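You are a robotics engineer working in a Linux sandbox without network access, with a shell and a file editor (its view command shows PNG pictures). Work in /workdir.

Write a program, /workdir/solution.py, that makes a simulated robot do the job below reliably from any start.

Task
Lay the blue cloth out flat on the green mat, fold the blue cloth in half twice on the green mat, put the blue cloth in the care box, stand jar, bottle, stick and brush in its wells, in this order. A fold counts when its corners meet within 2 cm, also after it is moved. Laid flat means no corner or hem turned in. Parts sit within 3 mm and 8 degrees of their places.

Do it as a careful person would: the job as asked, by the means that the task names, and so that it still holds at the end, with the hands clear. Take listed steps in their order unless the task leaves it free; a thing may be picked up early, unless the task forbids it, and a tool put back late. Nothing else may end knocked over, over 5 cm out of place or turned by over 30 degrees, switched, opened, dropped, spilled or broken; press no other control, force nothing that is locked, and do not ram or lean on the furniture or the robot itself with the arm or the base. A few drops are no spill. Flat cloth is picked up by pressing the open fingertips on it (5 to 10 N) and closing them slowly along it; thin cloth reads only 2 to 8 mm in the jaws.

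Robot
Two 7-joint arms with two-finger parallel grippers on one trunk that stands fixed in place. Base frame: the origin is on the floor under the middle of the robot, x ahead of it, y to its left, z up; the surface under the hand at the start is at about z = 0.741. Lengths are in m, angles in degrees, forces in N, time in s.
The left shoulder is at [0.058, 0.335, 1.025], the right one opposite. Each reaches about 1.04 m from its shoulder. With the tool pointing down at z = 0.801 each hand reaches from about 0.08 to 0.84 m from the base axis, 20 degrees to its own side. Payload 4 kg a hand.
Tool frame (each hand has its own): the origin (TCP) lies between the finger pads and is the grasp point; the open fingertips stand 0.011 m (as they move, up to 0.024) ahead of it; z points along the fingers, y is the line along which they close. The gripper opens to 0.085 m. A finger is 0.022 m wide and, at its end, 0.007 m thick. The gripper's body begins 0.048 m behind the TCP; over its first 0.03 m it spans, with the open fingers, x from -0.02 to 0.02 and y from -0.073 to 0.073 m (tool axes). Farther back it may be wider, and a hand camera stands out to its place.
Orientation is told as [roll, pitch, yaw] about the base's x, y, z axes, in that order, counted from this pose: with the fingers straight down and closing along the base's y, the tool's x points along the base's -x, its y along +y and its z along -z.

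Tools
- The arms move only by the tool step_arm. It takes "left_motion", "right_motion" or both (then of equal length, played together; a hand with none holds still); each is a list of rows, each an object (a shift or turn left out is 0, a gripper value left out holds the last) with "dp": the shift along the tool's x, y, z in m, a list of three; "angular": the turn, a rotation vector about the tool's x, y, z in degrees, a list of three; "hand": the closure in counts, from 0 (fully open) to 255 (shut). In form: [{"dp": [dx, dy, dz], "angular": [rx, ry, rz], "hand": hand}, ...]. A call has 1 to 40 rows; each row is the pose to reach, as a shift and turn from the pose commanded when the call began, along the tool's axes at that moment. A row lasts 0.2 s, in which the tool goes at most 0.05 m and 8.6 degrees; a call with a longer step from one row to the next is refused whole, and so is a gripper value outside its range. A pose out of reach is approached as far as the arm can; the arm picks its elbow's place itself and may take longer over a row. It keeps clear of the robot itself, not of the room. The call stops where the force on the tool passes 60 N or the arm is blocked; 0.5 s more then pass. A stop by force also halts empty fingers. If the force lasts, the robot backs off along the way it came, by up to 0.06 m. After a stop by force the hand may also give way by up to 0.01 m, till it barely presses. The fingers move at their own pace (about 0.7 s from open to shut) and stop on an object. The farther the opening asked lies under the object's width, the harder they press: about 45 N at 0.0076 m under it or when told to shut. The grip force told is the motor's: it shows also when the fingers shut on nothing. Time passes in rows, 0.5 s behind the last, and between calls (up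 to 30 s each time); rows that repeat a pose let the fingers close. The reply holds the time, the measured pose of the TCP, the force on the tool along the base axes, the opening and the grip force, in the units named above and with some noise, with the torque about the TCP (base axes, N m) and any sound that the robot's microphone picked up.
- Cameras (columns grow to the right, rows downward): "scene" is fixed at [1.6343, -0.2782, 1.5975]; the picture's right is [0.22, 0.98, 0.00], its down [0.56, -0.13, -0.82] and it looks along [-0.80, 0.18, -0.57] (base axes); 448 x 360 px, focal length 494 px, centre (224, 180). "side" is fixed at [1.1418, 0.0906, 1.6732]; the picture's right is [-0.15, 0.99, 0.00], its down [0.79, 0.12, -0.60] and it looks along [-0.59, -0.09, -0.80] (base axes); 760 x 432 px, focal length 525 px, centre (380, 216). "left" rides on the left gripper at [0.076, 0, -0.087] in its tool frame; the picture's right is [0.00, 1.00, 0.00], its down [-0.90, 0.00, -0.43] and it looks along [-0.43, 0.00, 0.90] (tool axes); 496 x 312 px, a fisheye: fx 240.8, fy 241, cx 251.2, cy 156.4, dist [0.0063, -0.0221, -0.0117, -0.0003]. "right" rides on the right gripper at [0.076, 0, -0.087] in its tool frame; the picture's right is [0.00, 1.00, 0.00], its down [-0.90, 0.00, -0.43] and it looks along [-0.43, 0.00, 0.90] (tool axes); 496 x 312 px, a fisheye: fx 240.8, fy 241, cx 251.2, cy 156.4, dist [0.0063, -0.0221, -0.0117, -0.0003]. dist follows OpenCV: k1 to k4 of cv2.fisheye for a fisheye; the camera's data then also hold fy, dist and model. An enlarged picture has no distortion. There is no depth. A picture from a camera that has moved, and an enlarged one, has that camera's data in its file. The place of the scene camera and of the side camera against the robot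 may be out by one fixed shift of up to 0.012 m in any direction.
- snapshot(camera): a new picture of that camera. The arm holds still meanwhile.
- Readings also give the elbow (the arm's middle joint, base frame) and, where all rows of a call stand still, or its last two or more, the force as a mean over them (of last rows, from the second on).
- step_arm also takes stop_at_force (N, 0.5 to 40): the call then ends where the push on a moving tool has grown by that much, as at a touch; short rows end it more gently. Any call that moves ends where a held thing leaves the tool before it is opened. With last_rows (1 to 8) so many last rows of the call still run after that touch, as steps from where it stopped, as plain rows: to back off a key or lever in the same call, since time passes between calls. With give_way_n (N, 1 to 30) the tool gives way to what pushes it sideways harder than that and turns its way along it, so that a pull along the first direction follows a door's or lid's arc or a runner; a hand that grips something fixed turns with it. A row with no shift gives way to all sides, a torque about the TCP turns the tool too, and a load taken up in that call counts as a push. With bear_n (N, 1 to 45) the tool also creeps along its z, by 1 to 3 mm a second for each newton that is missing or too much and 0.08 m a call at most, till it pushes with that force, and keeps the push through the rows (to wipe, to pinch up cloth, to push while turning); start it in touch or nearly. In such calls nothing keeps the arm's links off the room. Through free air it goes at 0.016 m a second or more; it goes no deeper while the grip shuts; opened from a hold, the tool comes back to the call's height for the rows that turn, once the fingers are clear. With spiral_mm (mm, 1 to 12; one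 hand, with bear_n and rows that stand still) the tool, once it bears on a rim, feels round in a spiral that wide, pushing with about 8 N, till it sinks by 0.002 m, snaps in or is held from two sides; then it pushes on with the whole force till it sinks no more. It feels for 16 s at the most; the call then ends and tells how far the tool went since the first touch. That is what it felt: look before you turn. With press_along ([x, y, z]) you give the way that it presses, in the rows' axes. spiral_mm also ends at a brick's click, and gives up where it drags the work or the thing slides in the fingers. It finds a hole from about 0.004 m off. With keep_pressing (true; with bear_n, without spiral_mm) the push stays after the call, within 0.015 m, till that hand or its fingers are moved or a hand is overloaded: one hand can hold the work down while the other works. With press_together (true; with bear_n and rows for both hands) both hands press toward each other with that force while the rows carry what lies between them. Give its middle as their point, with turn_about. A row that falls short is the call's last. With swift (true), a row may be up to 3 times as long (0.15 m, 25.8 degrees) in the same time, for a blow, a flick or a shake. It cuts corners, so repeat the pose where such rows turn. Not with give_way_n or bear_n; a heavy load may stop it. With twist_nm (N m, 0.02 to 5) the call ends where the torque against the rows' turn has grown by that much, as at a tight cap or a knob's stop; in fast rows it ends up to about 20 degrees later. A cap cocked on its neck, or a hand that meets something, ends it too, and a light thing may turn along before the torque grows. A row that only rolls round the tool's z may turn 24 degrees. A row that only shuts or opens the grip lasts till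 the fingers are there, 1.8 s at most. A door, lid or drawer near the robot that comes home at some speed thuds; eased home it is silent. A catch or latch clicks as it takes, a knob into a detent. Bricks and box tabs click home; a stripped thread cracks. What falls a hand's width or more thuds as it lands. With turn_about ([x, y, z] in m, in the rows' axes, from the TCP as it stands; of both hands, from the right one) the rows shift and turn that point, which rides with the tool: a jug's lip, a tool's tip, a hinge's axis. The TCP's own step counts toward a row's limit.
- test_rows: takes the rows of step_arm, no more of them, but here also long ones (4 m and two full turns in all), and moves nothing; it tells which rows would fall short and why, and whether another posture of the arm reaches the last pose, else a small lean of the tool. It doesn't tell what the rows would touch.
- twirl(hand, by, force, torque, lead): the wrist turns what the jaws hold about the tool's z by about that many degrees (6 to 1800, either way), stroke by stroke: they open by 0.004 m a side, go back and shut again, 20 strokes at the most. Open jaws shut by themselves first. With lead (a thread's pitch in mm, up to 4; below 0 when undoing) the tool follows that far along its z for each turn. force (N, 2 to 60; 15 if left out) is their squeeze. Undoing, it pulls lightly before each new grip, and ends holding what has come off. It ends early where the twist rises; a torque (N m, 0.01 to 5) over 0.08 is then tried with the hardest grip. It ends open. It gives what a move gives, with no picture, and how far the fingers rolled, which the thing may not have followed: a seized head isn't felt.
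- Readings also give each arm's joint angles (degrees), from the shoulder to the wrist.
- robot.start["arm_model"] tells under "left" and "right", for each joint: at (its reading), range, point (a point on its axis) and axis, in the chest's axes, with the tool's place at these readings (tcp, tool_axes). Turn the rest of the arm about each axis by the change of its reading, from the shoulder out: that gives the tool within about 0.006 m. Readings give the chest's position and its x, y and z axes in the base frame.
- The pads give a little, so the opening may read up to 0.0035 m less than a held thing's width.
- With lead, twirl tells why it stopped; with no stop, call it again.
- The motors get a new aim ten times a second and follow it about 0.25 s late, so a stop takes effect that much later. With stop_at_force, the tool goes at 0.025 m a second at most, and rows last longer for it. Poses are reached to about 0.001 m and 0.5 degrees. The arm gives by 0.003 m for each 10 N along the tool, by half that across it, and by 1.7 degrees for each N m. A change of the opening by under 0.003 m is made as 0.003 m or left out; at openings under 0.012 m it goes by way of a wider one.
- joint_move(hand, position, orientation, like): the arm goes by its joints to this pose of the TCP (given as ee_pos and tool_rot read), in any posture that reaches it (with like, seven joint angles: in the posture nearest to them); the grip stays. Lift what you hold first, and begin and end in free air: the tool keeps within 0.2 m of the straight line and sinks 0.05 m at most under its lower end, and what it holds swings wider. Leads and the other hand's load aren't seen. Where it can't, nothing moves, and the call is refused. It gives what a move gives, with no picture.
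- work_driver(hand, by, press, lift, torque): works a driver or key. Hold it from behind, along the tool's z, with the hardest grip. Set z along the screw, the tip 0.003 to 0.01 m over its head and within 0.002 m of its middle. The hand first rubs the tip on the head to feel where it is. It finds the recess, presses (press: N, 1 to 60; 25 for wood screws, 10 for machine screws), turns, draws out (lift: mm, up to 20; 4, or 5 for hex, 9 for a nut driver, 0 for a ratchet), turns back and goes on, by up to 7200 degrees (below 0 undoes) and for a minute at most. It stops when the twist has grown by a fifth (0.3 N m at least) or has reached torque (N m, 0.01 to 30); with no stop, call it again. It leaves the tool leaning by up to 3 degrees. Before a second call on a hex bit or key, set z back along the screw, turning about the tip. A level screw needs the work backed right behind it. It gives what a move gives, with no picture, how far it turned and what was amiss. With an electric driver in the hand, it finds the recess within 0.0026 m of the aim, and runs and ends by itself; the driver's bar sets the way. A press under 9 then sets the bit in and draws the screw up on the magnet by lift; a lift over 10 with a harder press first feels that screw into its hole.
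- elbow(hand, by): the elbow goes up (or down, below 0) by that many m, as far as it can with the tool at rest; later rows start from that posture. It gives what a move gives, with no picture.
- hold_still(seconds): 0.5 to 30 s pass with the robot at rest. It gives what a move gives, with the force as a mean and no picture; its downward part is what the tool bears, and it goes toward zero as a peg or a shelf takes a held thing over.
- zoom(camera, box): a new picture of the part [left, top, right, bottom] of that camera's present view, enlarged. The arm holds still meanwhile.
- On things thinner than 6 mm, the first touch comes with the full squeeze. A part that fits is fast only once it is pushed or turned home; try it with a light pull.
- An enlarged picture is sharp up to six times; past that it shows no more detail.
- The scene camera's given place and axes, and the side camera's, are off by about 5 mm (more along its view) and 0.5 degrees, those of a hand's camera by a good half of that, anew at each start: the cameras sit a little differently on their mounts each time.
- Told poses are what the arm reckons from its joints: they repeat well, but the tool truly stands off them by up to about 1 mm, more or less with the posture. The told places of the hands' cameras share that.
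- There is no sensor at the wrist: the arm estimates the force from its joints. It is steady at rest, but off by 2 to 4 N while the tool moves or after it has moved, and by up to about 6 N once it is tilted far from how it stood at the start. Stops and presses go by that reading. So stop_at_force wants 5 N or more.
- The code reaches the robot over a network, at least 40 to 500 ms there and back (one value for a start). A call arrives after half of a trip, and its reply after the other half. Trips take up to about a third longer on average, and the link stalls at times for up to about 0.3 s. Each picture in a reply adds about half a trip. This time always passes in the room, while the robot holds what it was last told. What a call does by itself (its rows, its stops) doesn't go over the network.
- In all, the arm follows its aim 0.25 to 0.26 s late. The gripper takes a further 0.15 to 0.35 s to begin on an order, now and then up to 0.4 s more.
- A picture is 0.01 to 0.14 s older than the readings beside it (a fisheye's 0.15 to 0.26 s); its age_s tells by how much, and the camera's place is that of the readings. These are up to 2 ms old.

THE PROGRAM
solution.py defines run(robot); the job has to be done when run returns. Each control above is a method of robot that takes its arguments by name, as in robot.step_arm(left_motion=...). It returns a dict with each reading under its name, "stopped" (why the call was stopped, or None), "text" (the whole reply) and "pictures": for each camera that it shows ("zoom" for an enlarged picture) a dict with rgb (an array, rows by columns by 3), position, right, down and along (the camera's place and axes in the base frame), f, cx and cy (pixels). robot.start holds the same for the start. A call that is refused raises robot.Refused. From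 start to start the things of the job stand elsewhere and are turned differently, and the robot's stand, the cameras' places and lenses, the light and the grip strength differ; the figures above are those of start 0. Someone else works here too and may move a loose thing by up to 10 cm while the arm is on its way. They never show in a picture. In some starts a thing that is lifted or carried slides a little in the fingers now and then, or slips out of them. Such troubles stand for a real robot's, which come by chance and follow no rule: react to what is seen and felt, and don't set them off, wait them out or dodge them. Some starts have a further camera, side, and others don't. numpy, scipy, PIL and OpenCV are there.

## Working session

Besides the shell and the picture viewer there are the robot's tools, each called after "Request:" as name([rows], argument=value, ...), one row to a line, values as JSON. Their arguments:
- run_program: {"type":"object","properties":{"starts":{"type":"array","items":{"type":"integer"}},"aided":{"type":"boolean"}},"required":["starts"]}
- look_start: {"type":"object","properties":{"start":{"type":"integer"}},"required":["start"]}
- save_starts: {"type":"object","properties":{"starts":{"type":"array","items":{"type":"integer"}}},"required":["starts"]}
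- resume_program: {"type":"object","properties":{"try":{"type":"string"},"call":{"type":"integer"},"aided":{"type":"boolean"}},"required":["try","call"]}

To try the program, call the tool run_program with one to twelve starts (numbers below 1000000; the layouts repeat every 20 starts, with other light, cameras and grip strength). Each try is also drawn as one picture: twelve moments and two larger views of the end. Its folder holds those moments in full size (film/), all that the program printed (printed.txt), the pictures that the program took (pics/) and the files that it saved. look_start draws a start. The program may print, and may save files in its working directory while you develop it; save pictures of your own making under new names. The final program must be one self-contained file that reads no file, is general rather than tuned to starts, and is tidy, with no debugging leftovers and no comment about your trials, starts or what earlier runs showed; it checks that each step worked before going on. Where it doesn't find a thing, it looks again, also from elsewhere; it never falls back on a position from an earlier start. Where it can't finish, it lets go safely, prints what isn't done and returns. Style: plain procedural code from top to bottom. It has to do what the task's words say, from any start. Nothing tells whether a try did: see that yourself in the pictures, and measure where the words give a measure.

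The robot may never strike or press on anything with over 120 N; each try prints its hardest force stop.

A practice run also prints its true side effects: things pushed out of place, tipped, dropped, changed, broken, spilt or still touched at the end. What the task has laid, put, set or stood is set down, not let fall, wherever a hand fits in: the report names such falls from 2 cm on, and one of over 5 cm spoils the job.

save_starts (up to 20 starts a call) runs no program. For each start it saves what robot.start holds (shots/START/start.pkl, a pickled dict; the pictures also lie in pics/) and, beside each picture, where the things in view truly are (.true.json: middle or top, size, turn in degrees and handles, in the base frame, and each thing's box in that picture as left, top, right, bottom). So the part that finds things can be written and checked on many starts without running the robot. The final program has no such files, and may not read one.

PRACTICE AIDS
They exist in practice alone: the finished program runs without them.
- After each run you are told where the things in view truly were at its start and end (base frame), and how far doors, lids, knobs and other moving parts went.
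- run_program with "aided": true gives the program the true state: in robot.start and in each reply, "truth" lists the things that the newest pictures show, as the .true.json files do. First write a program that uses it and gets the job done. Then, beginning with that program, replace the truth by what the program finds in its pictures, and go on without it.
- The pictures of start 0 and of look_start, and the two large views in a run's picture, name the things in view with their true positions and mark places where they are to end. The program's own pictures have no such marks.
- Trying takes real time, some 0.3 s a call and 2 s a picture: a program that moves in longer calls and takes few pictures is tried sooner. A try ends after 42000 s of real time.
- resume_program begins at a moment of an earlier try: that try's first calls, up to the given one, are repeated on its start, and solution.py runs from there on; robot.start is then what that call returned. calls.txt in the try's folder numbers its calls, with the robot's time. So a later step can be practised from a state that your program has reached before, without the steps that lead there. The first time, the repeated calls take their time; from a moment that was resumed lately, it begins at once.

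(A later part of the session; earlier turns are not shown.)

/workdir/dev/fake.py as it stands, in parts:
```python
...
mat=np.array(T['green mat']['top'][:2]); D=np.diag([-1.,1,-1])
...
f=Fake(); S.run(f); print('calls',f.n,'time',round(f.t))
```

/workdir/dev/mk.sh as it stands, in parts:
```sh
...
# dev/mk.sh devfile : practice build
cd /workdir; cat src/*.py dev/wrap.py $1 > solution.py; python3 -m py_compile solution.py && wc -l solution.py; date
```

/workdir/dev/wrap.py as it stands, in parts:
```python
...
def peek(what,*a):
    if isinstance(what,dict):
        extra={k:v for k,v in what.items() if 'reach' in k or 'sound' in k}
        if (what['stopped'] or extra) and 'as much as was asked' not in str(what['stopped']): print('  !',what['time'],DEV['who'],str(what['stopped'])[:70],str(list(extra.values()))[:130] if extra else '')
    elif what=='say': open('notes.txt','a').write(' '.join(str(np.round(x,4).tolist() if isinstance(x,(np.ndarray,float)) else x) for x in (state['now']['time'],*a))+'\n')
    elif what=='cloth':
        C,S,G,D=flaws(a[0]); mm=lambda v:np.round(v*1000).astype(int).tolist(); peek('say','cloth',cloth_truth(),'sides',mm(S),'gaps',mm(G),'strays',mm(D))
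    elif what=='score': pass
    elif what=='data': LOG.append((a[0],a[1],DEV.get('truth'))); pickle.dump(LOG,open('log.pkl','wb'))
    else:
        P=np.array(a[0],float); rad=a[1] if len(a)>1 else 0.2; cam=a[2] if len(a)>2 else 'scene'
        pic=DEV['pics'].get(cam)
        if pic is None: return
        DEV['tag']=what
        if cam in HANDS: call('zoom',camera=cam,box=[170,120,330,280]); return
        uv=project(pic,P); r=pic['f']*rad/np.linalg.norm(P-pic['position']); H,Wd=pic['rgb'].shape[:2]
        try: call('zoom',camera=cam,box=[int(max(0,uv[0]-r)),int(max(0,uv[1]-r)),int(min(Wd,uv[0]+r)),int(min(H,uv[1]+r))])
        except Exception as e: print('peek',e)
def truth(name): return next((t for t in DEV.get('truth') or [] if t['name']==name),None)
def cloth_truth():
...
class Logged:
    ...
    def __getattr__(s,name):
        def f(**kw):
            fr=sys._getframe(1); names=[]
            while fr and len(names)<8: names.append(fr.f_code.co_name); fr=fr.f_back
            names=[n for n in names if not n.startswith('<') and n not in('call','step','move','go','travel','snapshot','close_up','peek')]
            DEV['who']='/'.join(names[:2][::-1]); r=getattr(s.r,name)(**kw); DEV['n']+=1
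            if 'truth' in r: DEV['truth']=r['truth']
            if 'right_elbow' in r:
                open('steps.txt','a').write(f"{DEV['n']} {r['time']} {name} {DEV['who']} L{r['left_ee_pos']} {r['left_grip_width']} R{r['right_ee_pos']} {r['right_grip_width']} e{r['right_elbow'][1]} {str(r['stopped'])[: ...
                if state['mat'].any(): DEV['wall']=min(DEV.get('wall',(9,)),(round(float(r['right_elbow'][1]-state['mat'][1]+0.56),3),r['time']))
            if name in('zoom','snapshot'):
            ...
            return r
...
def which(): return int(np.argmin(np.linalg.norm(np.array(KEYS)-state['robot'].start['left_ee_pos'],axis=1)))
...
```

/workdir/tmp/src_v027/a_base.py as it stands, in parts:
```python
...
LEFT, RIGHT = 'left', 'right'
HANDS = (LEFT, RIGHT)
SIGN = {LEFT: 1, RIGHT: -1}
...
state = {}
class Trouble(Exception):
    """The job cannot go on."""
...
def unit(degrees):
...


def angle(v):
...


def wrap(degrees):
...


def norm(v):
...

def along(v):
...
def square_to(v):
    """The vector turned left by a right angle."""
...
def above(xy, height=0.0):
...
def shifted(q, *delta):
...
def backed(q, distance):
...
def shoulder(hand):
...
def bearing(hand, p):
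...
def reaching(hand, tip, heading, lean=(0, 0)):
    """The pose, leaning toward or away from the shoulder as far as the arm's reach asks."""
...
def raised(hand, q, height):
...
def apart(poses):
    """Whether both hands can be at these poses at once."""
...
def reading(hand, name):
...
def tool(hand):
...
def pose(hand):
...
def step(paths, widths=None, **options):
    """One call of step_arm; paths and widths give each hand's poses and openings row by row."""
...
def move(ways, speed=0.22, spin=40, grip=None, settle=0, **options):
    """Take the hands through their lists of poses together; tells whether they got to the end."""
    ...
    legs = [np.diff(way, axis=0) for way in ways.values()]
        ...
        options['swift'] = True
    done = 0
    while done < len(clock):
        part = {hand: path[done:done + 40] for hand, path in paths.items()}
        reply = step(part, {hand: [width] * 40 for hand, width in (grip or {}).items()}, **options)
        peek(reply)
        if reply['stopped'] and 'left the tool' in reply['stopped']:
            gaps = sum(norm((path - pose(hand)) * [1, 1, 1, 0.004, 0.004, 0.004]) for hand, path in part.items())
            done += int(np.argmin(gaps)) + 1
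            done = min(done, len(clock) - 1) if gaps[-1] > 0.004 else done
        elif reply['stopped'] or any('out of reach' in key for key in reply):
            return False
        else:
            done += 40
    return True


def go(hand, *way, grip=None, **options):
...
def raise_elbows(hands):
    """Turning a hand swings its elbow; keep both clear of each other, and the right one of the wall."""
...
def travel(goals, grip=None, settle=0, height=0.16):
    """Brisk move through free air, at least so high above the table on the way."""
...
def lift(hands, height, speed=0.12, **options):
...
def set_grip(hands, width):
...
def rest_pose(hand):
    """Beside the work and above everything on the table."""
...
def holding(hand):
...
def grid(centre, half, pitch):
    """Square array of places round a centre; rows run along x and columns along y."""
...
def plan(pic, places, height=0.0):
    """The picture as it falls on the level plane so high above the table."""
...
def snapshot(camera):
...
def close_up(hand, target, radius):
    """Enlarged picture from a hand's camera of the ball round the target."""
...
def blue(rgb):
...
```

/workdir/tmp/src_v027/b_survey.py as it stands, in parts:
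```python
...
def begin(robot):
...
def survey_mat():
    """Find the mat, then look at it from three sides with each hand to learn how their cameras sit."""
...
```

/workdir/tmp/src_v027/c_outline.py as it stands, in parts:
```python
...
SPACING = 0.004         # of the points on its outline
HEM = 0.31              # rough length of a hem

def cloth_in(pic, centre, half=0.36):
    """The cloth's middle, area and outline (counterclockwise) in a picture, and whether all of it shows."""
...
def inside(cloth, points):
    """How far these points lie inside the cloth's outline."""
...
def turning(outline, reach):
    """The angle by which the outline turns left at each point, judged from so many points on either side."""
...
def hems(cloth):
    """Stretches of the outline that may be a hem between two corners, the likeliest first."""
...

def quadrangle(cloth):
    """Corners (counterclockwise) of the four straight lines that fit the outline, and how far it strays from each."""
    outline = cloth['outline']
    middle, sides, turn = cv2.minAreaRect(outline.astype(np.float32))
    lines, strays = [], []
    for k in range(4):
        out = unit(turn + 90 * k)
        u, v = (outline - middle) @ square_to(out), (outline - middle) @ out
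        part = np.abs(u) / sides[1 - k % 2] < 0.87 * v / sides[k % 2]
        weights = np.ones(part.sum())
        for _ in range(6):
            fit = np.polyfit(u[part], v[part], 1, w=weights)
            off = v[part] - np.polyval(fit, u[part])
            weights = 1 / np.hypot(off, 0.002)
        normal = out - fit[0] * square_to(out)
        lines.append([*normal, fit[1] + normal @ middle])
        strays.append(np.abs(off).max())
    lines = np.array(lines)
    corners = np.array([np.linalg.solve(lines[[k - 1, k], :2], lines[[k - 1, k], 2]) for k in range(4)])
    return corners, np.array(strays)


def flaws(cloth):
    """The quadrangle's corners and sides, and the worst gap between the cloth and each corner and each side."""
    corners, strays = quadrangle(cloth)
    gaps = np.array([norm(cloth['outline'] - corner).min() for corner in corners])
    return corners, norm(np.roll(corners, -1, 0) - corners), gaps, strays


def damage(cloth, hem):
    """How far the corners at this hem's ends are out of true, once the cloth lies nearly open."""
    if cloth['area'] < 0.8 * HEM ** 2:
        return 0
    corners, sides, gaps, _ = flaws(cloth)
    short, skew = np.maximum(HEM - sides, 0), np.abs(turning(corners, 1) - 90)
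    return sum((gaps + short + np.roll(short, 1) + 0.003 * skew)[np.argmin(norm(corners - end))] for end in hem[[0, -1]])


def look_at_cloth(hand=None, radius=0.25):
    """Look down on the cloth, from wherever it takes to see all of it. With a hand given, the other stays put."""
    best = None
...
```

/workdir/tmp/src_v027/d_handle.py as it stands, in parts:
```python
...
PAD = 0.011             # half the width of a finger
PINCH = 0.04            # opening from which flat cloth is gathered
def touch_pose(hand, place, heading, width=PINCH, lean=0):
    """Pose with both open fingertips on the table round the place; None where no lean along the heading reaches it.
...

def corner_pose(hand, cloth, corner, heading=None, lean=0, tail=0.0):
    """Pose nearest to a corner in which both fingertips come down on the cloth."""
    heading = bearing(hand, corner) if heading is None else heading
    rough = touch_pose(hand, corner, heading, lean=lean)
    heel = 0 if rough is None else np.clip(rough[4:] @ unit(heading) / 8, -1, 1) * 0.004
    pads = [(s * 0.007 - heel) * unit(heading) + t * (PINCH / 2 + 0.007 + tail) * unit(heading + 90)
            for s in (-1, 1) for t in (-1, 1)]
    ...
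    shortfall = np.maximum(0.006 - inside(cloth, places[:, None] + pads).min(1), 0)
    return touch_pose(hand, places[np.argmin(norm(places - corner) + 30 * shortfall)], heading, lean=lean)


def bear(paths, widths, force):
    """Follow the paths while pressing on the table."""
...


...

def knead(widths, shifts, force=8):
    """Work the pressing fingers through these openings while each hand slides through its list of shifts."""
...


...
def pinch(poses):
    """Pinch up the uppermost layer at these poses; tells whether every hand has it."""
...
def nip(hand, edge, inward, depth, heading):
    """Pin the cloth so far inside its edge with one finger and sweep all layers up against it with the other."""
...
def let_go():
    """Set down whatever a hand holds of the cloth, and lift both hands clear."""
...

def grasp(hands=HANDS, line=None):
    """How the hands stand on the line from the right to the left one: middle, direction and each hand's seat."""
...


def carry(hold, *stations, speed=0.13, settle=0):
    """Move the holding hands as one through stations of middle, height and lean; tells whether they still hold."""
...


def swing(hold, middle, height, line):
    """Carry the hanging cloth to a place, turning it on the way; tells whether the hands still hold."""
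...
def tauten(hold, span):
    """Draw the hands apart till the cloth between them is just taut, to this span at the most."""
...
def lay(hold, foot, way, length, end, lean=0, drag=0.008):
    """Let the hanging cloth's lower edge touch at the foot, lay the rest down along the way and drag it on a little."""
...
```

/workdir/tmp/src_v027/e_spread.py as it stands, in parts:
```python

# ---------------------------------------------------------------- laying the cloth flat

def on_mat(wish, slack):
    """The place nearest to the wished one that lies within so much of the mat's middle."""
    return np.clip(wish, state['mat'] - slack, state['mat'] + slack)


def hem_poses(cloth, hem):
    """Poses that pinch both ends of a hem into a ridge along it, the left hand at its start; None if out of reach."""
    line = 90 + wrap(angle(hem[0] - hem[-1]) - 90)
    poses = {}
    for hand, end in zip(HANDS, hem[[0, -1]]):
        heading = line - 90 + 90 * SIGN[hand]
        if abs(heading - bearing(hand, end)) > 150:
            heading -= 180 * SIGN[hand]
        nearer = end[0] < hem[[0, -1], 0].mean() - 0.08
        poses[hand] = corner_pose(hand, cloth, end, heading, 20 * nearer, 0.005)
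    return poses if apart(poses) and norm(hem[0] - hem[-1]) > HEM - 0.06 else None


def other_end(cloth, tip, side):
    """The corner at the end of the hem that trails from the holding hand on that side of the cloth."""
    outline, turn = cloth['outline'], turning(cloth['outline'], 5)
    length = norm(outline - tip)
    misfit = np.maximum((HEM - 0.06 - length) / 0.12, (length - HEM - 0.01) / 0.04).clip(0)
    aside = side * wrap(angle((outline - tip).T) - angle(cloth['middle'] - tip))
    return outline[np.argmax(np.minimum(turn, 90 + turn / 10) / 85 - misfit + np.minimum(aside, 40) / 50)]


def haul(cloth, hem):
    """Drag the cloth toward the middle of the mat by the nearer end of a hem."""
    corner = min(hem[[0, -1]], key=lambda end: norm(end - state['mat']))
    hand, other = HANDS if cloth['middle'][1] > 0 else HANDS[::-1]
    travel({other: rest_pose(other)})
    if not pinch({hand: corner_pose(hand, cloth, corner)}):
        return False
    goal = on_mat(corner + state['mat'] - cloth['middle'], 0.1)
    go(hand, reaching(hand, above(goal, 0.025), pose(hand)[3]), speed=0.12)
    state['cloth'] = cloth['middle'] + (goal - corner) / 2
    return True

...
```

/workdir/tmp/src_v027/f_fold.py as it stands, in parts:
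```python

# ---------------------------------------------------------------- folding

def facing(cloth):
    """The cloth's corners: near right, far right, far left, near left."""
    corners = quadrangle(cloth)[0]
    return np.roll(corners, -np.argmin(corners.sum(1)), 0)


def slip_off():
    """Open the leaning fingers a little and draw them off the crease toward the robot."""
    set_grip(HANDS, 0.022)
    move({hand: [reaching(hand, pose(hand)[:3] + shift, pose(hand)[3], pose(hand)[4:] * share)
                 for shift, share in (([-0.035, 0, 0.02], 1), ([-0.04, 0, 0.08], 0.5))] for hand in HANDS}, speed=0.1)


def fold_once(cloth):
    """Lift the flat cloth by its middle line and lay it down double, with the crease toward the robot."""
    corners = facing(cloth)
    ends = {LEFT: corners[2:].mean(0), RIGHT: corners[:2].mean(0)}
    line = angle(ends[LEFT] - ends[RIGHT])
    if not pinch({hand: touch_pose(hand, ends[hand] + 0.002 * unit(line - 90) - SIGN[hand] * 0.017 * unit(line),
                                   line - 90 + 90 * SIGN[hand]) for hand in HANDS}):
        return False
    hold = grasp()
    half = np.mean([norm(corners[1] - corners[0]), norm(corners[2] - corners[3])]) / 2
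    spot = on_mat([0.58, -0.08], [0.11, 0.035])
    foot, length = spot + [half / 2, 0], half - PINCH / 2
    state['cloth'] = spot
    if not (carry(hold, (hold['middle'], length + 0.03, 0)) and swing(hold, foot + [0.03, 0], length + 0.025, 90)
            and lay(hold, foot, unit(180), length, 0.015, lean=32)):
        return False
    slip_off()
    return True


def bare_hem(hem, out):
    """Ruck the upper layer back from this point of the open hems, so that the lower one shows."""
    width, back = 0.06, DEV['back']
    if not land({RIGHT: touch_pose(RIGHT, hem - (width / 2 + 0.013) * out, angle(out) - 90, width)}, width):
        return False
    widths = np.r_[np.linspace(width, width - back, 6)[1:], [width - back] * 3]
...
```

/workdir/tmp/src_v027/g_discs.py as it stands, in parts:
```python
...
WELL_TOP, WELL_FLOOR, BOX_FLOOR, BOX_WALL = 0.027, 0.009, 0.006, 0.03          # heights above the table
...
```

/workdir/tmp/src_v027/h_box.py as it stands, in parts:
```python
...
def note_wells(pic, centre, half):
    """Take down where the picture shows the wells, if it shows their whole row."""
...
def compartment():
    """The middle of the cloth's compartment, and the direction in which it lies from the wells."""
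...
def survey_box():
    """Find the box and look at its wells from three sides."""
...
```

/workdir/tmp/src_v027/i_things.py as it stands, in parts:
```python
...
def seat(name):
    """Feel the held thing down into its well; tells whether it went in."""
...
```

```bash
cd /workdir; python3 - <<'E'
import re
def sub(path, old, new):
    s=open(path).read(); assert s.count(old)==1,(path,old[:50],s.count(old)); open(path,'w').write(s.replace(old,new))
def cut(path, first, last, new):
    s=open(path).read(); i=s.index(first); j=s.index(last,i) if last else len(s); open(path,'w').write(s[:i]+new+s[j:])

cut('src/a_base.py', "    done = 0\n    while done < len(clock):", "def go(", '''    done = 0
    while done < len(clock):
        part = {hand: path[done:done + 40] for hand, path in paths.items()}
        reply = step(part, {hand: [width] * 40 for hand, width in (grip or {}).items()}, **options)
        peek(reply)
        if reply['stopped'] and 'left the tool' in reply['stopped']:
            gaps = sum(norm((path - pose(hand)) * [1, 1, 1, 0.004, 0.004, 0.004]) for hand, path in part.items())
            rest = {hand: path[min(done + np.argmin(gaps) + 1, len(path) - 1):] for hand, path in paths.items()}
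            return move(rest, speed, spin, grip, **options)
        if reply['stopped'] or any('out of reach' in key for key in reply):
            return False
        done += 40
    return True


''')
sub('src/a_base.py', '''    done = 0
    while done < len(clock):
''','''    for done in range(0, len(clock), 40):
''')
sub('src/a_base.py', "        done += 40\n","")

sub('src/c_outline.py', "HEM = 0.31              # rough length of a hem", "HEM = 0.31              # rough length of a hem")
cut('src/c_outline.py', "def quadrangle(", "def look_at_cloth(", '''def quadrangle(cloth):
    """Corners (counterclockwise) of the four straight lines that fit the outline."""
    outline = cloth['outline']
    middle, sides, turn = cv2.minAreaRect(outline.astype(np.float32))
    lines = []
    for k in range(4):
        out = unit(turn + 90 * k)
        u, v = (outline - middle) @ square_to(out), (outline - middle) @ out
        part = np.abs(u) / sides[1 - k % 2] < 0.87 * v / sides[k % 2]
        weights = np.ones(part.sum())
        for _ in range(6):
            fit = np.polyfit(u[part], v[part], 1, w=weights)
            weights = 1 / np.hypot(v[part] - np.polyval(fit, u[part]), 0.002)
        normal = out - fit[0] * square_to(out)
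        lines.append([*normal, fit[1] + normal @ middle])
    lines = np.array(lines)
    return np.array([np.linalg.solve(lines[[k - 1, k], :2], lines[[k - 1, k], 2]) for k in range(4)])


def missing(cloth):
    """How far the cloth stays from each corner of its quadrangle."""
    return norm(quadrangle(cloth)[:, None] - cloth['outline']).min(1)


def slack(cloth):
    """Points round the outline, every sixth a corner, and how much nearer each two are than on a flat square."""
    marks = np.linspace(0, 4, 24, endpoint=False)
    rim, square = (np.stack([np.interp(marks, range(4), column, period=4) for column in corners.T], 1)
                   for corners in (quadrangle(cloth), np.array([[0, 0], [1, 0], [1, 1], [0, 1]])))
    points = cloth['outline'][np.argmin(norm(rim[:, None] - cloth['outline']), 1)]
    spans, ideal = norm(points[:, None] - points), norm(square[:, None] - square)
    across = ideal > 0.99
    side = np.clip(np.percentile(spans[across] / ideal[across], 85), HEM, 1.05 * HEM)
    return points, np.where(across, side * ideal - spans, 0)


def damage(cloth, hem):
    """How far the corners at this hem's ends are out of true, once the cloth lies nearly open."""
    if cloth['area'] < 0.8 * HEM ** 2:
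        return 0
    corners = quadrangle(cloth)
    faults = missing(cloth) + 0.001 * np.abs(turning(corners, 1) - 90)
    return sum(faults[np.argmin(norm(corners - end))] for end in hem[[0, -1]])


''')

cut('src/d_handle.py', "def bear(", "def knead(", '''def bear(paths, widths, force, **options):
    """Follow the paths while pressing on the table."""
    if len(paths) == 1:
        options['press_along'] = (-tool(next(iter(paths)))[1][2]).tolist()
    reply = step(paths, widths, bear_n=force, **options)
    peek(reply)


def press(hands, force=8, **options):
    bear({hand: [pose(hand)] * 3 for hand in hands}, None, force, **options)


def slide(hand, goal, force):
    """Slide the pressing fingertips over the table to the goal."""
    start = pose(hand)
    count = int(max(norm(goal[:2] - start[:2]) / 0.018, norm(goal[3:] - start[3:]) / 6)) + 2
    bear({hand: np.linspace(start, np.r_[goal[:2], start[2], goal[3:]], count)[-40:]}, None, force)


def land(poses, width):
    """Bring the fingertips down at this opening and press them on the cloth; tells whether they got there."""
    if any(q is None for q in poses.values()):
        return False
    grip, hovers = {hand: width for hand in poses}, {hand: raised(hand, q, 0.045) for hand, q in poses.items()}
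    nearer = min(poses, key=lambda hand: poses[hand][0])
    if np.ptp([q[0] for q in poses.values()]) > max(0.1, 1.5 * np.ptp([q[1] for q in poses.values()])):
        other = LEFT if nearer == RIGHT else RIGHT
        aside = reaching(other, above(poses[other][:2] + [0, 0.25 * SIGN[other]], 0.2), poses[other][3])
        travel({nearer: hovers[nearer], other: aside}, grip=grip)
    if not travel(hovers, grip=grip):
        return False
    raise_elbows(poses)
    close = {hand: [backed(q, 0.006) if len(poses) > 1 else shifted(q, 0, 0, 0.006)] for hand, q in poses.items()}
    if not move(close, speed=0.1, grip=grip):
        return False
    press(poses)
    return True


''')
cut('src/d_handle.py', "def grasp(", "def carry(", '''def grasp(keep_lean=False):
    """How the hands stand on the line from the right to the left one: middle, direction and each hand's seat."""
    tips = np.array([pose(hand)[:2] for hand in HANDS])
    line = 90 + wrap(angle(tips[0] - tips[1]) - 90)
    seats = {hand: [(tip - tips.mean(0)) @ unit(line), pose(hand)[3] - line, keep_lean * pose(hand)[4:] @ unit(line)]
             for hand, tip in zip(HANDS, tips)}
    return {'middle': tips.mean(0), 'line': line, 'seats': seats}


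''')

open('src/e_spread.py','w').write('''
# ---------------------------------------------------------------- laying the cloth flat

def on_mat(wish, room):
    """The place nearest to the wished one that lies within so much of the mat's middle."""
    return np.clip(wish, state['mat'] - room, state['mat'] + room)


def hem_grip(cloth, hem):
    """Poses that pinch both ends of a hem, the way it faces once it runs from right to left, and whether the
    pinches raise ridges along it; None where the hands cannot take it."""
    near = hem[0, 1] > hem[-1, 1]
    ends = dict(zip(HANDS, hem[[0, -1] if near else [-1, 0]]))
    line = angle(ends[LEFT] - ends[RIGHT])
    if abs(line - 90) > 72:
        return None
    poses = {hand: corner_pose(hand, cloth, end, line - 90 + 90 * SIGN[hand]) for hand, end in ends.items()}
    neat = apart(poses) and norm(hem[0] - hem[-1]) > HEM - 0.06 and all(norm(q[4:]) < 8 for q in poses.values())
    if not neat:
        poses = {hand: corner_pose(hand, cloth, end) for hand, end in ends.items()}
    return (poses, unit(180 * near), neat) if apart(poses) else None


def haul(cloth, corner):
    """Press a fingertip on a corner and drag the cloth by it across the middle of the mat."""
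    spot = on_mat([0.5, 0], 0.02)
    start = well_inside(cloth, corner, 0.016)
    goal = spot + 0.18 * along(spot - start)
    hand, other = min((HANDS, HANDS[::-1]), key=lambda pair: norm([start, goal] - shoulder(pair[0])[:2]).max())
    travel({other: rest_pose(other)})
    if not land({hand: touch_pose(hand, start, bearing(hand, start), 0)}, 0):
        return False
    slide(hand, reaching(hand, above(goal), bearing(hand, goal)), 6)
    state['cloth'] = spot
    return True


def stroke_out(hold):
    """Free the held hem: tip the hands so that only their near fingers bear on it, open them and draw it out."""
    middle, tip, inward = hold['middle'] + [0.028, 0], 14, 0.008
    for hand in HANDS:
        hold['seats'][hand][0] -= SIGN[hand] * inward
    carry(hold, (middle, 0.005, (-12, 0)), (middle, 0.004, (tip, 0)), speed=0.05)
    press(HANDS, 5)
    widths = np.r_[np.linspace(0.013, 0.05, 6), [0.05] * 9]
    rise = np.r_[0, widths[:-1]] / 2 * np.sin(np.radians(tip))
    drawn = np.interp(range(len(widths)), [5, 13], [0, 1])
    knead(widths, {hand: np.c_[-0.07 * drawn, (inward + 0.003) * SIGN[hand] * drawn, rise] for hand in HANDS}, 5)


def shake_out(poses, faces, neat, turn_over):
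    """Hang the cloth from both ends of a hem and lay it down on the mat, with that hem last."""
    if not pinch(poses):
        return False
    hold, spot, way = grasp(), on_mat([0.58, 0], 0.02), -faces if turn_over else faces
    length, foot = HEM - 0.045, spot - way * (HEM / 2 + 0.015)
    state['cloth'] = spot
    if not (swing(hold, [np.clip(hold['middle'][0], spot[0] - 0.05, spot[0] + 0.1), spot[1]], 0.22, 90)
            and tauten(hold, HEM - (0.028 if neat else 0.04))
            and carry(hold, (spot - 0.08 * way, length + 0.045, 0), (foot - 0.06 * way, length + 0.025, 0), settle=3)
            and lay(hold, foot, way, length, 0.025 if turn_over else 0.045, lean=-12, drag=0.025 * turn_over)):
        return False
    peek('laid', above(hold['middle']), 0.2, 'side')
    if neat and way[0] < 0 and not turn_over:
        stroke_out(hold)
    elif not turn_over:
        carry(hold, (hold['middle'] - 0.02 * way, 0.014, 12 * way), speed=0.06)
    return True


def stretch_out(cloth, ends, short):
    """Stroke the cloth outward over each of two points of its outline in turn, while the other hand pins it."""
    way = along(ends[LEFT] - ends[RIGHT])
    starts, goals = {}, {}
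    for hand, end in ends.items():
        out = SIGN[hand] * way
        start = well_inside(cloth, end - 0.065 * out, 0.018)
        starts[hand], goals[hand] = (reaching(hand, above(place, 0.003), angle(way) - 90, -10 * out)
                                     for place in (start, start + (0.08 + short) * out))
    if not (apart(starts) and land(starts, 0)):
        return False
    for pin, hand in (HANDS, HANDS[::-1]):
        press([pin], 14, keep_pressing=True)
        slide(hand, goals[hand], 5)
        if hand == RIGHT:
            go(hand, raised(hand, pose(hand), 0.035), raised(hand, starts[hand], 0.03), raised(hand, starts[hand], 0.002))
    lift(HANDS, 0.05)
    return True


def smooth(cloth, tolerance):
    """Stretch the cloth along its slackest line, again and again while that helps."""
    tried, least, idle = np.zeros((24, 24)), np.inf, 0
    while idle < 3 and cloth['area'] > 0.65 * HEM ** 2:
        points, short = slack(cloth)
        if short.max() < tolerance:
            break
        least, idle = (short.max(), 0) if short.max() < least - 0.003 else (least, idle + 1)
        tips = np.arange(24) % 6 == 0
        lines = points[:, None] - points
        merit = (short + 0.003 * tips + 0.003 * tips[:, None]) * (lines[..., 1] > 0.3 * norm(lines)) * 0.6 ** tried
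        left, right = np.unravel_index(np.argmax(merit), merit.shape)
        tried[np.ix_(np.arange(left - 2, left + 3) % 24, np.arange(right - 2, right + 3) % 24)] += 1
        peek('say', 'stretch', left, right, points[left], points[right], short[left, right])
        if stretch_out(cloth, {LEFT: points[left], RIGHT: points[right]}, short[left, right]):
            cloth = look_at_cloth()
            peek('cloth', cloth)
    return cloth


def spread_cloth():
    """Hang the cloth from its best hem, lay it down and smooth it, till it lies flat on the mat."""
    misses, stale, best, turned = 0, 0, 0, False
    for attempt in range(DEV['passes']):
        cloth = look_at_cloth()
        peek('cloth', cloth)
        tolerance = 0.012 + 0.0006 * attempt
        opened = cloth['area'] > 0.7 * HEM ** 2 if turned else (
            cloth['area'] > 0.86 * HEM ** 2 and missing(cloth).max() < DEV['gap'])
        if opened:
            cloth = smooth(cloth, tolerance)
            if slack(cloth)[1].max() < tolerance and np.abs(cloth['outline'] - state['mat']).max() < state['mat size']:
                return cloth
        turned = opened and 0.009 < missing(cloth).max() < 0.03
        stale, best = (0, cloth['area']) if cloth['area'] > 1.02 * best else (stale + 1, best)
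        ranked = sorted(hems(cloth)[:6], key=lambda hem: 8 * damage(cloth, hem[1]) - hem[0])
        grips = [grip for grip in (hem_grip(cloth, hem) for _, hem in ranked) if grip]
        if grips and misses % 3 < 2 and norm(cloth['middle'] - state['mat']) < 0.18:
            grip = grips[(misses % 3 + (stale % 3 == 2) * (stale // 3)) % len(grips)]
            peek('say', 'hem', grip[0][LEFT][:2], grip[0][RIGHT][:2], grip[1][0], 'neat', grip[2], 'turn', turned, misses)
            misses = 0 if shake_out(*grip, turned) else misses + 1
        else:
            ends = ranked[misses // 3 % len(ranked)][1][[0, -1]] if ranked else cloth['outline']
            peek('say', 'haul')
            misses += not haul(cloth, ends[np.argmin(norm(ends - state['mat']))]) or misses % 3 == 2
            turned = False
        let_go()
    raise Trouble('the cloth could not be laid flat')
''')
sub('src/d_handle.py', "def corner_pose(hand, cloth, corner, heading=None, lean=0, tail=0.0):", "def corner_pose(hand, cloth, corner, heading=None):")
sub('src/d_handle.py', "rough = touch_pose(hand, corner, heading, lean=lean)", "rough = touch_pose(hand, corner, heading)")
sub('src/d_handle.py', "(PINCH / 2 + 0.007 + tail)", "(PINCH / 2 + 0.012)")
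sub('src/d_handle.py', "30 * shortfall)], heading, lean=lean)\n", '''30 * shortfall)], heading)


def well_inside(cloth, place, depth):
    """The nearest place that lies so far inside the cloth's outline."""
    places = grid(place, 0.06, 0.002).reshape(-1, 2)
    return places[np.argmin(norm(places - place) + 30 * np.maximum(depth - inside(cloth, places), 0))]
''')

open('src/f_fold.py','w').write('''
# ---------------------------------------------------------------- folding

def facing(cloth, way=0):
    """The cloth's corners as seen along this way: near right, far right, far left, near left."""
    corners = quadrangle(cloth)
    return np.roll(corners, -np.argmin(corners @ unit(way + 45)), 0)


def slip_off(way):
    """Open the leaning fingers a little and draw them off the crease."""
    set_grip(HANDS, 0.022)
    move({hand: [reaching(hand, pose(hand)[:3] + [*back * way, rise], pose(hand)[3], pose(hand)[4:] * share)
                 for back, rise, share in ((0.035, 0.02, 1), (0.04, 0.08, 0.5))] for hand in HANDS}, speed=0.1)


def fold_once(cloth):
    """Lift the flat cloth by its middle line and lay it down double, with the lower hem just showing."""
    corners = facing(cloth)
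    ends = {LEFT: corners[2:].mean(0), RIGHT: corners[:2].mean(0)}
    line = angle(ends[LEFT] - ends[RIGHT])
    if not pinch({hand: touch_pose(hand, ends[hand] + DEV['ledge'] / 2 * unit(line - 90) - SIGN[hand] * 0.017 * unit(line),
                                   line - 90 + 90 * SIGN[hand]) for hand in HANDS}):
        return False
    hold = grasp()
    half = np.mean([norm(corners[1] - corners[0]), norm(corners[2] - corners[3])]) / 2
    spot = on_mat([0.52, -0.1], [0.105, 0.035])
    foot, length = spot + [half / 2, 0], half - PINCH / 2
    state['cloth'] = spot
    if not (carry(hold, (hold['middle'], length + 0.03, 0)) and swing(hold, foot + [0.03, 0], length + 0.025, 90)
            and lay(hold, foot, unit(180), length, 0.015, lean=32)):
        return False
    slip_off(unit(180))
    return True


def ledge_pose(hem, line, overlap):
    """Pose of the right hand whose pads bear on no more than this strip along the edge of the hem."""
    q = touch_pose(RIGHT, hem - (PAD + overlap) * unit(line), line, lean=-DEV['lean'])
    if q is not None and q[4:] @ unit(line) < -7:
        return q
    return touch_pose(RIGHT, hem + (PAD - overlap - 0.002) * unit(line), line)


def lift_double(cloth, line):
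    """Pinch the doubled cloth at the middle of its crease and of its lower hem; gives the hold if both layers rise."""
    corners, out = facing(cloth), unit(line)
    crease, hem = corners[[0, 3]].mean(0), corners[1:3].mean(0)
    for attempt in range(4):
        outline = cloth['outline']
        hem = hem + out * ((outline[np.argsort(norm(outline - hem))[:10]] - hem) @ out).mean()
        poses = {LEFT: touch_pose(LEFT, crease + 0.018 * out, line, lean=22),
                 RIGHT: ledge_pose(hem, line, DEV['overlap'] + 0.002 * attempt)}
        peek('say', 'ledge', hem, poses[RIGHT])
        if pinch(poses):
            hold = grasp(keep_lean=True)
            carry(hold, (hold['middle'], 0.045, 0), speed=0.1, settle=1)
            DEV['tag'] = 'under'
            below = plan(close_up(RIGHT, above(hem), 0.06), grid(hem - 0.01 * out, 0.007, 0.001))
            peek('say', 'under', blue(below).mean())
            if blue(below).mean() < 0.3:
                return hold
            hold['seats'][RIGHT][0] += 0.012
            carry(hold, (hold['middle'], 0.012, 0), speed=0.06)
        let_go()
        cloth = look_at_cloth(None, 0.21)
        peek('cloth', cloth)
    return None


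def fold_twice(cloth):
    """Lift the doubled cloth by both ends of its short middle line and lay it down in four layers."""
    corners = facing(cloth)
    hold = lift_double(cloth, angle(corners[2] - corners[1] + corners[3] - corners[0]) - 90)
    if hold is None:
        return False
    half = np.mean([norm(corners[2] - corners[1]), norm(corners[3] - corners[0])]) / 2
    spot, way, drag = on_mat([0.6, 0], [0.045, 0.04]), unit(225), 0.045
    foot, length = spot - (half / 2 + drag) * way, half - PINCH / 2
    state['cloth'] = spot
    if not (carry(hold, (hold['middle'], length + 0.035, 0), speed=0.1)
            and swing(hold, foot - 0.02 * way, length + 0.02, 135)):
        return False
    peek('hang', above(foot, 0.08), 0.13)
    if not lay(hold, foot, way, length, 0.018, lean=32, drag=drag):
        return False
    slip_off(way)
    return True


def tow(start, heading, goal, way, trail):
    """Places and headings of a hand that tows a thing, trailing by so much, round a smooth bend to the goal."""
    first, last = start - trail * heading, goal - trail * way
    pull = 0.4 * norm(last - first)
    t = np.linspace(0, 1, 12)[:, None]
    a, b = first + pull * heading, last - pull * way
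    track = (1 - t) ** 3 * first + 3 * t * (1 - t) * ((1 - t) * a + t * b) + t ** 3 * last
    tangents = (1 - t) ** 2 * (a - first) + 2 * t * (1 - t) * (b - a) + t ** 2 * (last - b)
    return track + trail * tangents / norm(tangents)[:, None], angle(tangents.T)


def stow_cloth(cloth):
    """Take the folded cloth by the middle of its last crease and draw it over the box's side into its compartment."""
    corners = facing(cloth, 45)
    crease = corners[[0, 3]].mean(0)
    inward = along(corners[1:3].mean(0) - crease)
    if not nip(RIGHT, crease, inward, DEV['nip'], angle(inward) - 90):
        return False
    middle, out = compartment()
    way = -square_to(out)
    places, headings = tow(pose(RIGHT)[:2], -inward, middle - 0.135 * way, way, 0.09)
    heights = np.interp(np.linspace(0, 1, len(places)), [0, 0.2, 0.6, 1], [0.008, 0.04, 0.045, DEV['high']])
    go(RIGHT, *[reaching(RIGHT, above(place, height), heading + 90)
                for place, height, heading in zip(places, heights, headings)], speed=0.07, spin=25)
    peek('tow', above(pose(RIGHT)), 0.18)
    if not holding(RIGHT):
        return False
    raise_elbows([RIGHT])
    peek('say', 'stow', reading(RIGHT, 'grip_width'), note_wells(snapshot(RIGHT), middle - 0.14 * out, 0.2))
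    middle, out = compartment()
    way = -square_to(out)
    profile = ((-0.11, DEV['high']), (-0.04, DEV['high']), (0.02, 0.05), (0.046, 0.02), (0.053, BOX_FLOOR + 0.005))
    go(RIGHT, *[reaching(RIGHT, above(middle + ahead * way, height), angle(out)) for ahead, height in profile], speed=0.06)
    peek('towed', above(middle), 0.15)
    widths = np.r_[np.linspace(0.013, 0.024, 3), 0.024, 0.024]
    step({RIGHT: [shifted(pose(RIGHT), *(0.4 * w * way)) for w in np.r_[0, widths[:-1]]]}, {RIGHT: widths})
    lift([RIGHT], 0.08)
    state['cloth'] = middle
    return True
''')
sub('dev/wrap.py', '''C,S,G,D=flaws(a[0]); mm=lambda v:np.round(v*1000).astype(int).tolist(); peek('say','cloth',cloth_truth(),'sides',mm(S),'gaps',mm(G),'strays',mm(D))''',
 '''C=quadrangle(a[0]); mm=lambda v:np.round(v*1000).astype(int).tolist(); peek('say','cloth',cloth_truth(),'sides',mm(norm(np.roll(C,-1,0)-C)),'gaps',mm(missing(a[0])),'slack',mm(slack(a[0])[1].max()))''')
sub('dev/wrap.py', '''{str(r['stopped'])[:50]}\\n")''', '''{str(r['stopped'])[:50]} {(truth('blue cloth') or {}).get('own_corners')}\\n")''')
E
cat > dev/u8.py <<'E'
def guarded(f,*a):
    try: return f(*a)
    except Exception as e:
        import traceback; print(f.__name__,state['now']['time'],traceback.format_exc()[-250:] if not isinstance(e,Trouble) else e); return None
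def cloth_part(out):
    state['cloth']=cloth_in(state['robot'].start['pictures']['scene'],state['mat'],0.6)['middle']
    c=spread_cloth(); out.append((state['now']['time'],cloth_truth()))
    ok=fold_once(c); let_go(); c=look_at_cloth(None,0.21); peek('cloth',c); out.append((ok,cloth_truth()[1]))
    if not ok: return
    ok=fold_twice(c); let_go(); c=look_at_cloth(None,0.15); peek('cloth',c); out.append((ok,cloth_truth()[1])); peek('quarter',above(state['cloth']),0.13)
    if not ok: return
    survey_box()
    ok=stow_cloth(c); let_go(); c=look_at_cloth(None,0.16); peek('cloth',c); out.append((ok,cloth_truth()[1]))
    return ok
class Timed(Logged):
    def __getattr__(s,name):
        if state['now']['time']>DEV['limit'] and DEV.get('who','').count('spread'): raise Trouble('time')
        return Logged.__getattr__(s,name)
def run(robot):
    begin(Timed(robot)); k=which(); DEV.update(limit=300,passes=6,gap=(0.022,0.06)[k%2],ledge=(0.008,0.011)[k//2%2],overlap=0.004,lean=14,nip=0.03,high=0.08); out=[]
    survey_mat()
    ok=guarded(cloth_part,out); print(out, DEV['wall'])
E
bash dev/mk.sh dev/u8.py; cat dev/fake.py
```

```text
1597 solution.py
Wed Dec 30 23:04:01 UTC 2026
# kinematic stand-in: python3 dev/fake.py [layout] ; runs solution.py against a drawn table
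import sys,pickle,json,os,numpy as np,cv2
from scipy.spatial.transform import Rotation as Rot
sys.path.insert(0,'/workdir'); os.chdir('/workdir/tmp')
import solution as S
K=int(sys.argv[1]) if len(sys.argv)>1 else 0
st=pickle.load(open(f'/workdir/shots/{K}/start.pkl','rb')); T={t['name']:t for t in json.load(open(f'/workdir/shots/{K}/pics/000_scene.true.json'))['things']}
mat=np.array(T['green mat']['top'][:2]); D=np.diag([-1.,1,-1])
def rect(c,a,b,deg=0):
    e=S.unit(deg); n=S.square_to(e); return np.array([c+e*a*i+n*b*j for i,j in((-1,-1),(1,-1),(1,1),(-1,1))])
class Fake:
    class Refused(Exception): pass
    def __init__(s):
        s.start=dict(st,truth=list(T.values())); s.t=0
        s.p={h:np.array(st[h+'_ee_pos']) for h in S.HANDS}; s.R={h:Rot.from_euler('xyz',st[h+'_tool_rot'],degrees=True).as_matrix()@D for h in S.HANDS}
        s.head={h:180*round((S.angle(s.p[h][:2]-[.058,.335*S.SIGN[h]])-S.SIGN[h]*(8+st[h+'_joint angles'][6]))/180) for h in S.HANDS}; s.w={h:0.085 for h in S.HANDS}; s.n=0; s.has={}; s.items={n:np.r_[T[v]['centre'][:2],0.741] for n,v in S.NAMES.items()}
        c=np.array(T['blue cloth']['own_corners'])[:,:2]; s.poly=np.array([c[3],c[3]+[0.08,-0.03],c[3]+[0.16,-0.01],c[2],c[0]+[0.03,0.04],c[0],c[1]])
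    def reply(s,stopped=None):
        r={'time':round(s.t,1),'stopped':stopped,'text':'','truth':list(T.values())}
        for h in S.HANDS:
            r[h+'_ee_pos']=s.p[h].tolist(); r[h+'_tool_rot']=Rot.from_matrix(s.R[h]@D).as_euler('xyz',degrees=True).tolist(); r[h+'_grip_width']=s.w[h]; r[h+'_grip_force']=30.; r[h+'_contact_force']=[0,0,0]; r[h+'_torque']=[0,0,0]; r[h+'_elbow']=((S.shoulder(h)+s.p[h]-0.31*s.R[h][:,2])/2+[0,0,0.3]).tolist() if 'chest' in S.state else [0,0,0]
            r[h+'_joint angles']=[0]*6+[S.SIGN[h]*(S.bearing(h,s.p[h])-s.head[h])-8]
        return r
    def step_arm(s,**kw):
        s.n+=1; k=3 if kw.get('swift') else 1; ns=set(); who=[]; fr=sys._getframe(1)
        while fr: who.append(fr.f_code.co_name); fr=fr.f_back
        for h in S.HANDS:
            rows=kw.get(h+'_motion')
            if not rows: continue
            json.dumps(rows); ns.add(len(rows)); p0,R0=s.p[h],s.R[h]; warn=None
            for i,row in enumerate(rows):
                p=p0+R0@row.get('dp',[0,0,0]); R=R0@Rot.from_rotvec(row.get('angular',[0,0,0]),degrees=True).as_matrix()
                d=np.linalg.norm(p-s.p[h]); a=np.degrees(Rot.from_matrix(s.R[h].T@R).magnitude())
                if d>0.05*k or a>8.6*k: raise Fake.Refused(f'row {i} {d} {a} {who[:6]}')
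                pp=s.p[h]; s.p[h],s.R[h]=p,R; z=R[:,2]; lean=S.along(z[:2])*np.degrees(np.arctan2(np.hypot(*z[:2]),-z[2]))
                s.head[h]+=S.wrap(S.angle(S.tilt(lean).T@R[:,0])-s.head[h]); w=np.linalg.norm(p-0.31*z-S.shoulder(h))
                if not 0.295<w<0.72: warn=f'stretch {w:.3f}'
                if abs(s.head[h]-S.bearing(h,p))>166: warn=f'heading {s.head[h]:.0f}'
                if s.has.get(h): s.items[s.has[h]]=s.items[s.has[h]]+p-pp
                if 'hand' in row:
                    want=0.085*(1-row['hand']/255); lim=s.held(h,who); s.w[h]=max(want,lim); s.has[h]=s.near if want<lim else None
            if warn: print('  fake:',h,warn,[n for n in who[1:9] if n not in('f','call','step','move')])
        assert len(ns)==1 and max(ns)<=40; s.t+=0.2*max(ns)+0.6
        if 'lay' in who or 'stow_cloth' in who:
            c=S.on_mat([0.58,0],0.025)
            if 'fold_once' in who: s.poly=rect(S.on_mat([0.595,-0.08],[0.11,0.035]),0.078,0.157,1)
            elif 'fold_twice' in who: s.poly=rect(S.on_mat([0.59,-0.08],0.1),0.08,0.08,0)
            elif 'stow_cloth' in who: s.poly=rect(mat+[0.005,-0.345],0.08,0.08,0)
            else: s.poly=rect(c,0.158,0.158,2)
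        return s.reply()
    def held(s,h,who):
        tip=s.p[h]+0.012*s.R[h][:,2]
        for n,I in s.items.items():
            if s.has.get(h)==n or (np.linalg.norm(tip[:2]-I[:2])<0.012 and I[2]<tip[2]<I[2]+0.06): s.near=n; return S.width_of(n)
        s.near=None
        return 0.002 if tip[2]<0.78 or s.w[h]<0.003 else 0
    def elbow(s,hand,by): s.t+=1.5; return s.reply()
    def hold_still(s,seconds): s.t+=seconds; return s.reply()
    def cam(s,c):
        p=dict(st['pictures'][c])
        if c in S.HANDS: R=s.R[c]; p.update(position=s.p[c]+R@S.CAMERA,right=R@[0,1,0],down=R@[-0.902,0,-0.431],along=R@[-0.431,0,0.902])
        return p
    def rays(s,p,u,v):
        x=(u-p['cx'])/p['f']; y=(v-p['cy'])/p['f']; z=np.ones_like(x)
        if p.get('model')=='fisheye':
            r=np.hypot(x,y)+1e-9; th=r
            for _ in range(5): th=r/np.polyval([*p['dist'][::-1],1],np.minimum(th,1.2)**2)
            x,y,z=x/r*np.sin(th),y/r*np.sin(th),np.cos(th)
        d=x[...,None]*p['right']+y[...,None]*p['down']+z[...,None]*p['along']; return d/np.linalg.norm(d,axis=-1,keepdims=True)
    def draw(s,p):
        tex=np.zeros((1600,1600,3),np.uint8); tex[:]=(160,128,103); px=lambda P:np.round((np.array(P)+[0.2,0.8])[:,::-1]*1000).astype(np.int32)
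        cv2.fillPoly(tex,[px(rect(mat,.21,.21))],(86,124,99)); cv2.fillPoly(tex,[px(s.poly)],(110,160,220))
        H,W=p['rgb'].shape[:2]; d=s.rays(p,*np.meshgrid(np.arange(W)*1.,np.arange(H)*1.)); P=p['position']+d*((0.741-p['position'][2])/np.minimum(d[...,2:],-1e-3))
        im=cv2.remap(tex,((P[...,1]+0.8)*1000).astype(np.float32),((P[...,0]+0.2)*1000).astype(np.float32),1)
        def at(z): return (p['position']+d*((z-p['position'][2])/np.minimum(d[...,2:],-1e-3)))[...,:2]
        Q=at(0.768)-mat-[-0.135,-0.345]; im[(abs(Q[...,0])<0.03)&(abs(Q[...,1])<0.1)]=(200,188,162)
        for y,r in zip((.07,.0116,-.0382,-.0828),S.WELLS.values()): im[np.linalg.norm(Q-[0,y],axis=-1)<r]=(120,112,96)
        for n,I in s.items.items():
            z0=0
            for z1,r,c in S.THINGS[n]:
                t=np.mean(S.SHADES[(c or 'wood').split()[0]],0); g=np.exp(t[2]); col=np.array([g*np.exp(t[0]/2),g,g/np.exp(t[1]/2)])-8
                for z in np.linspace(z0,z1,5): im[np.linalg.norm(at(I[2]+z)-I[:2],axis=-1)<r]=col
                z0=z1
        p['rgb']=im; return p
    def snapshot(s,camera): return {'pictures':{camera:s.draw(s.cam(camera))},'stopped':None}
    def zoom(s,camera,box):
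        p=s.cam(camera); a=s.rays(p,np.array((box[0]+box[2])/2),np.array((box[1]+box[3])/2)); r=np.cross(p['down'],a); r/=np.linalg.norm(r)
        q=dict(rgb=np.zeros((496,496,3)),position=p['position'],along=a,right=r,down=np.cross(a,r),f=248/np.tan((box[2]-box[0])/2/p['f']),cx=248,cy=248)
        return {'pictures':{'zoom':s.draw(q)},'stopped':None}
f=Fake(); S.run(f); print('calls',f.n,'time',round(f.t))
```

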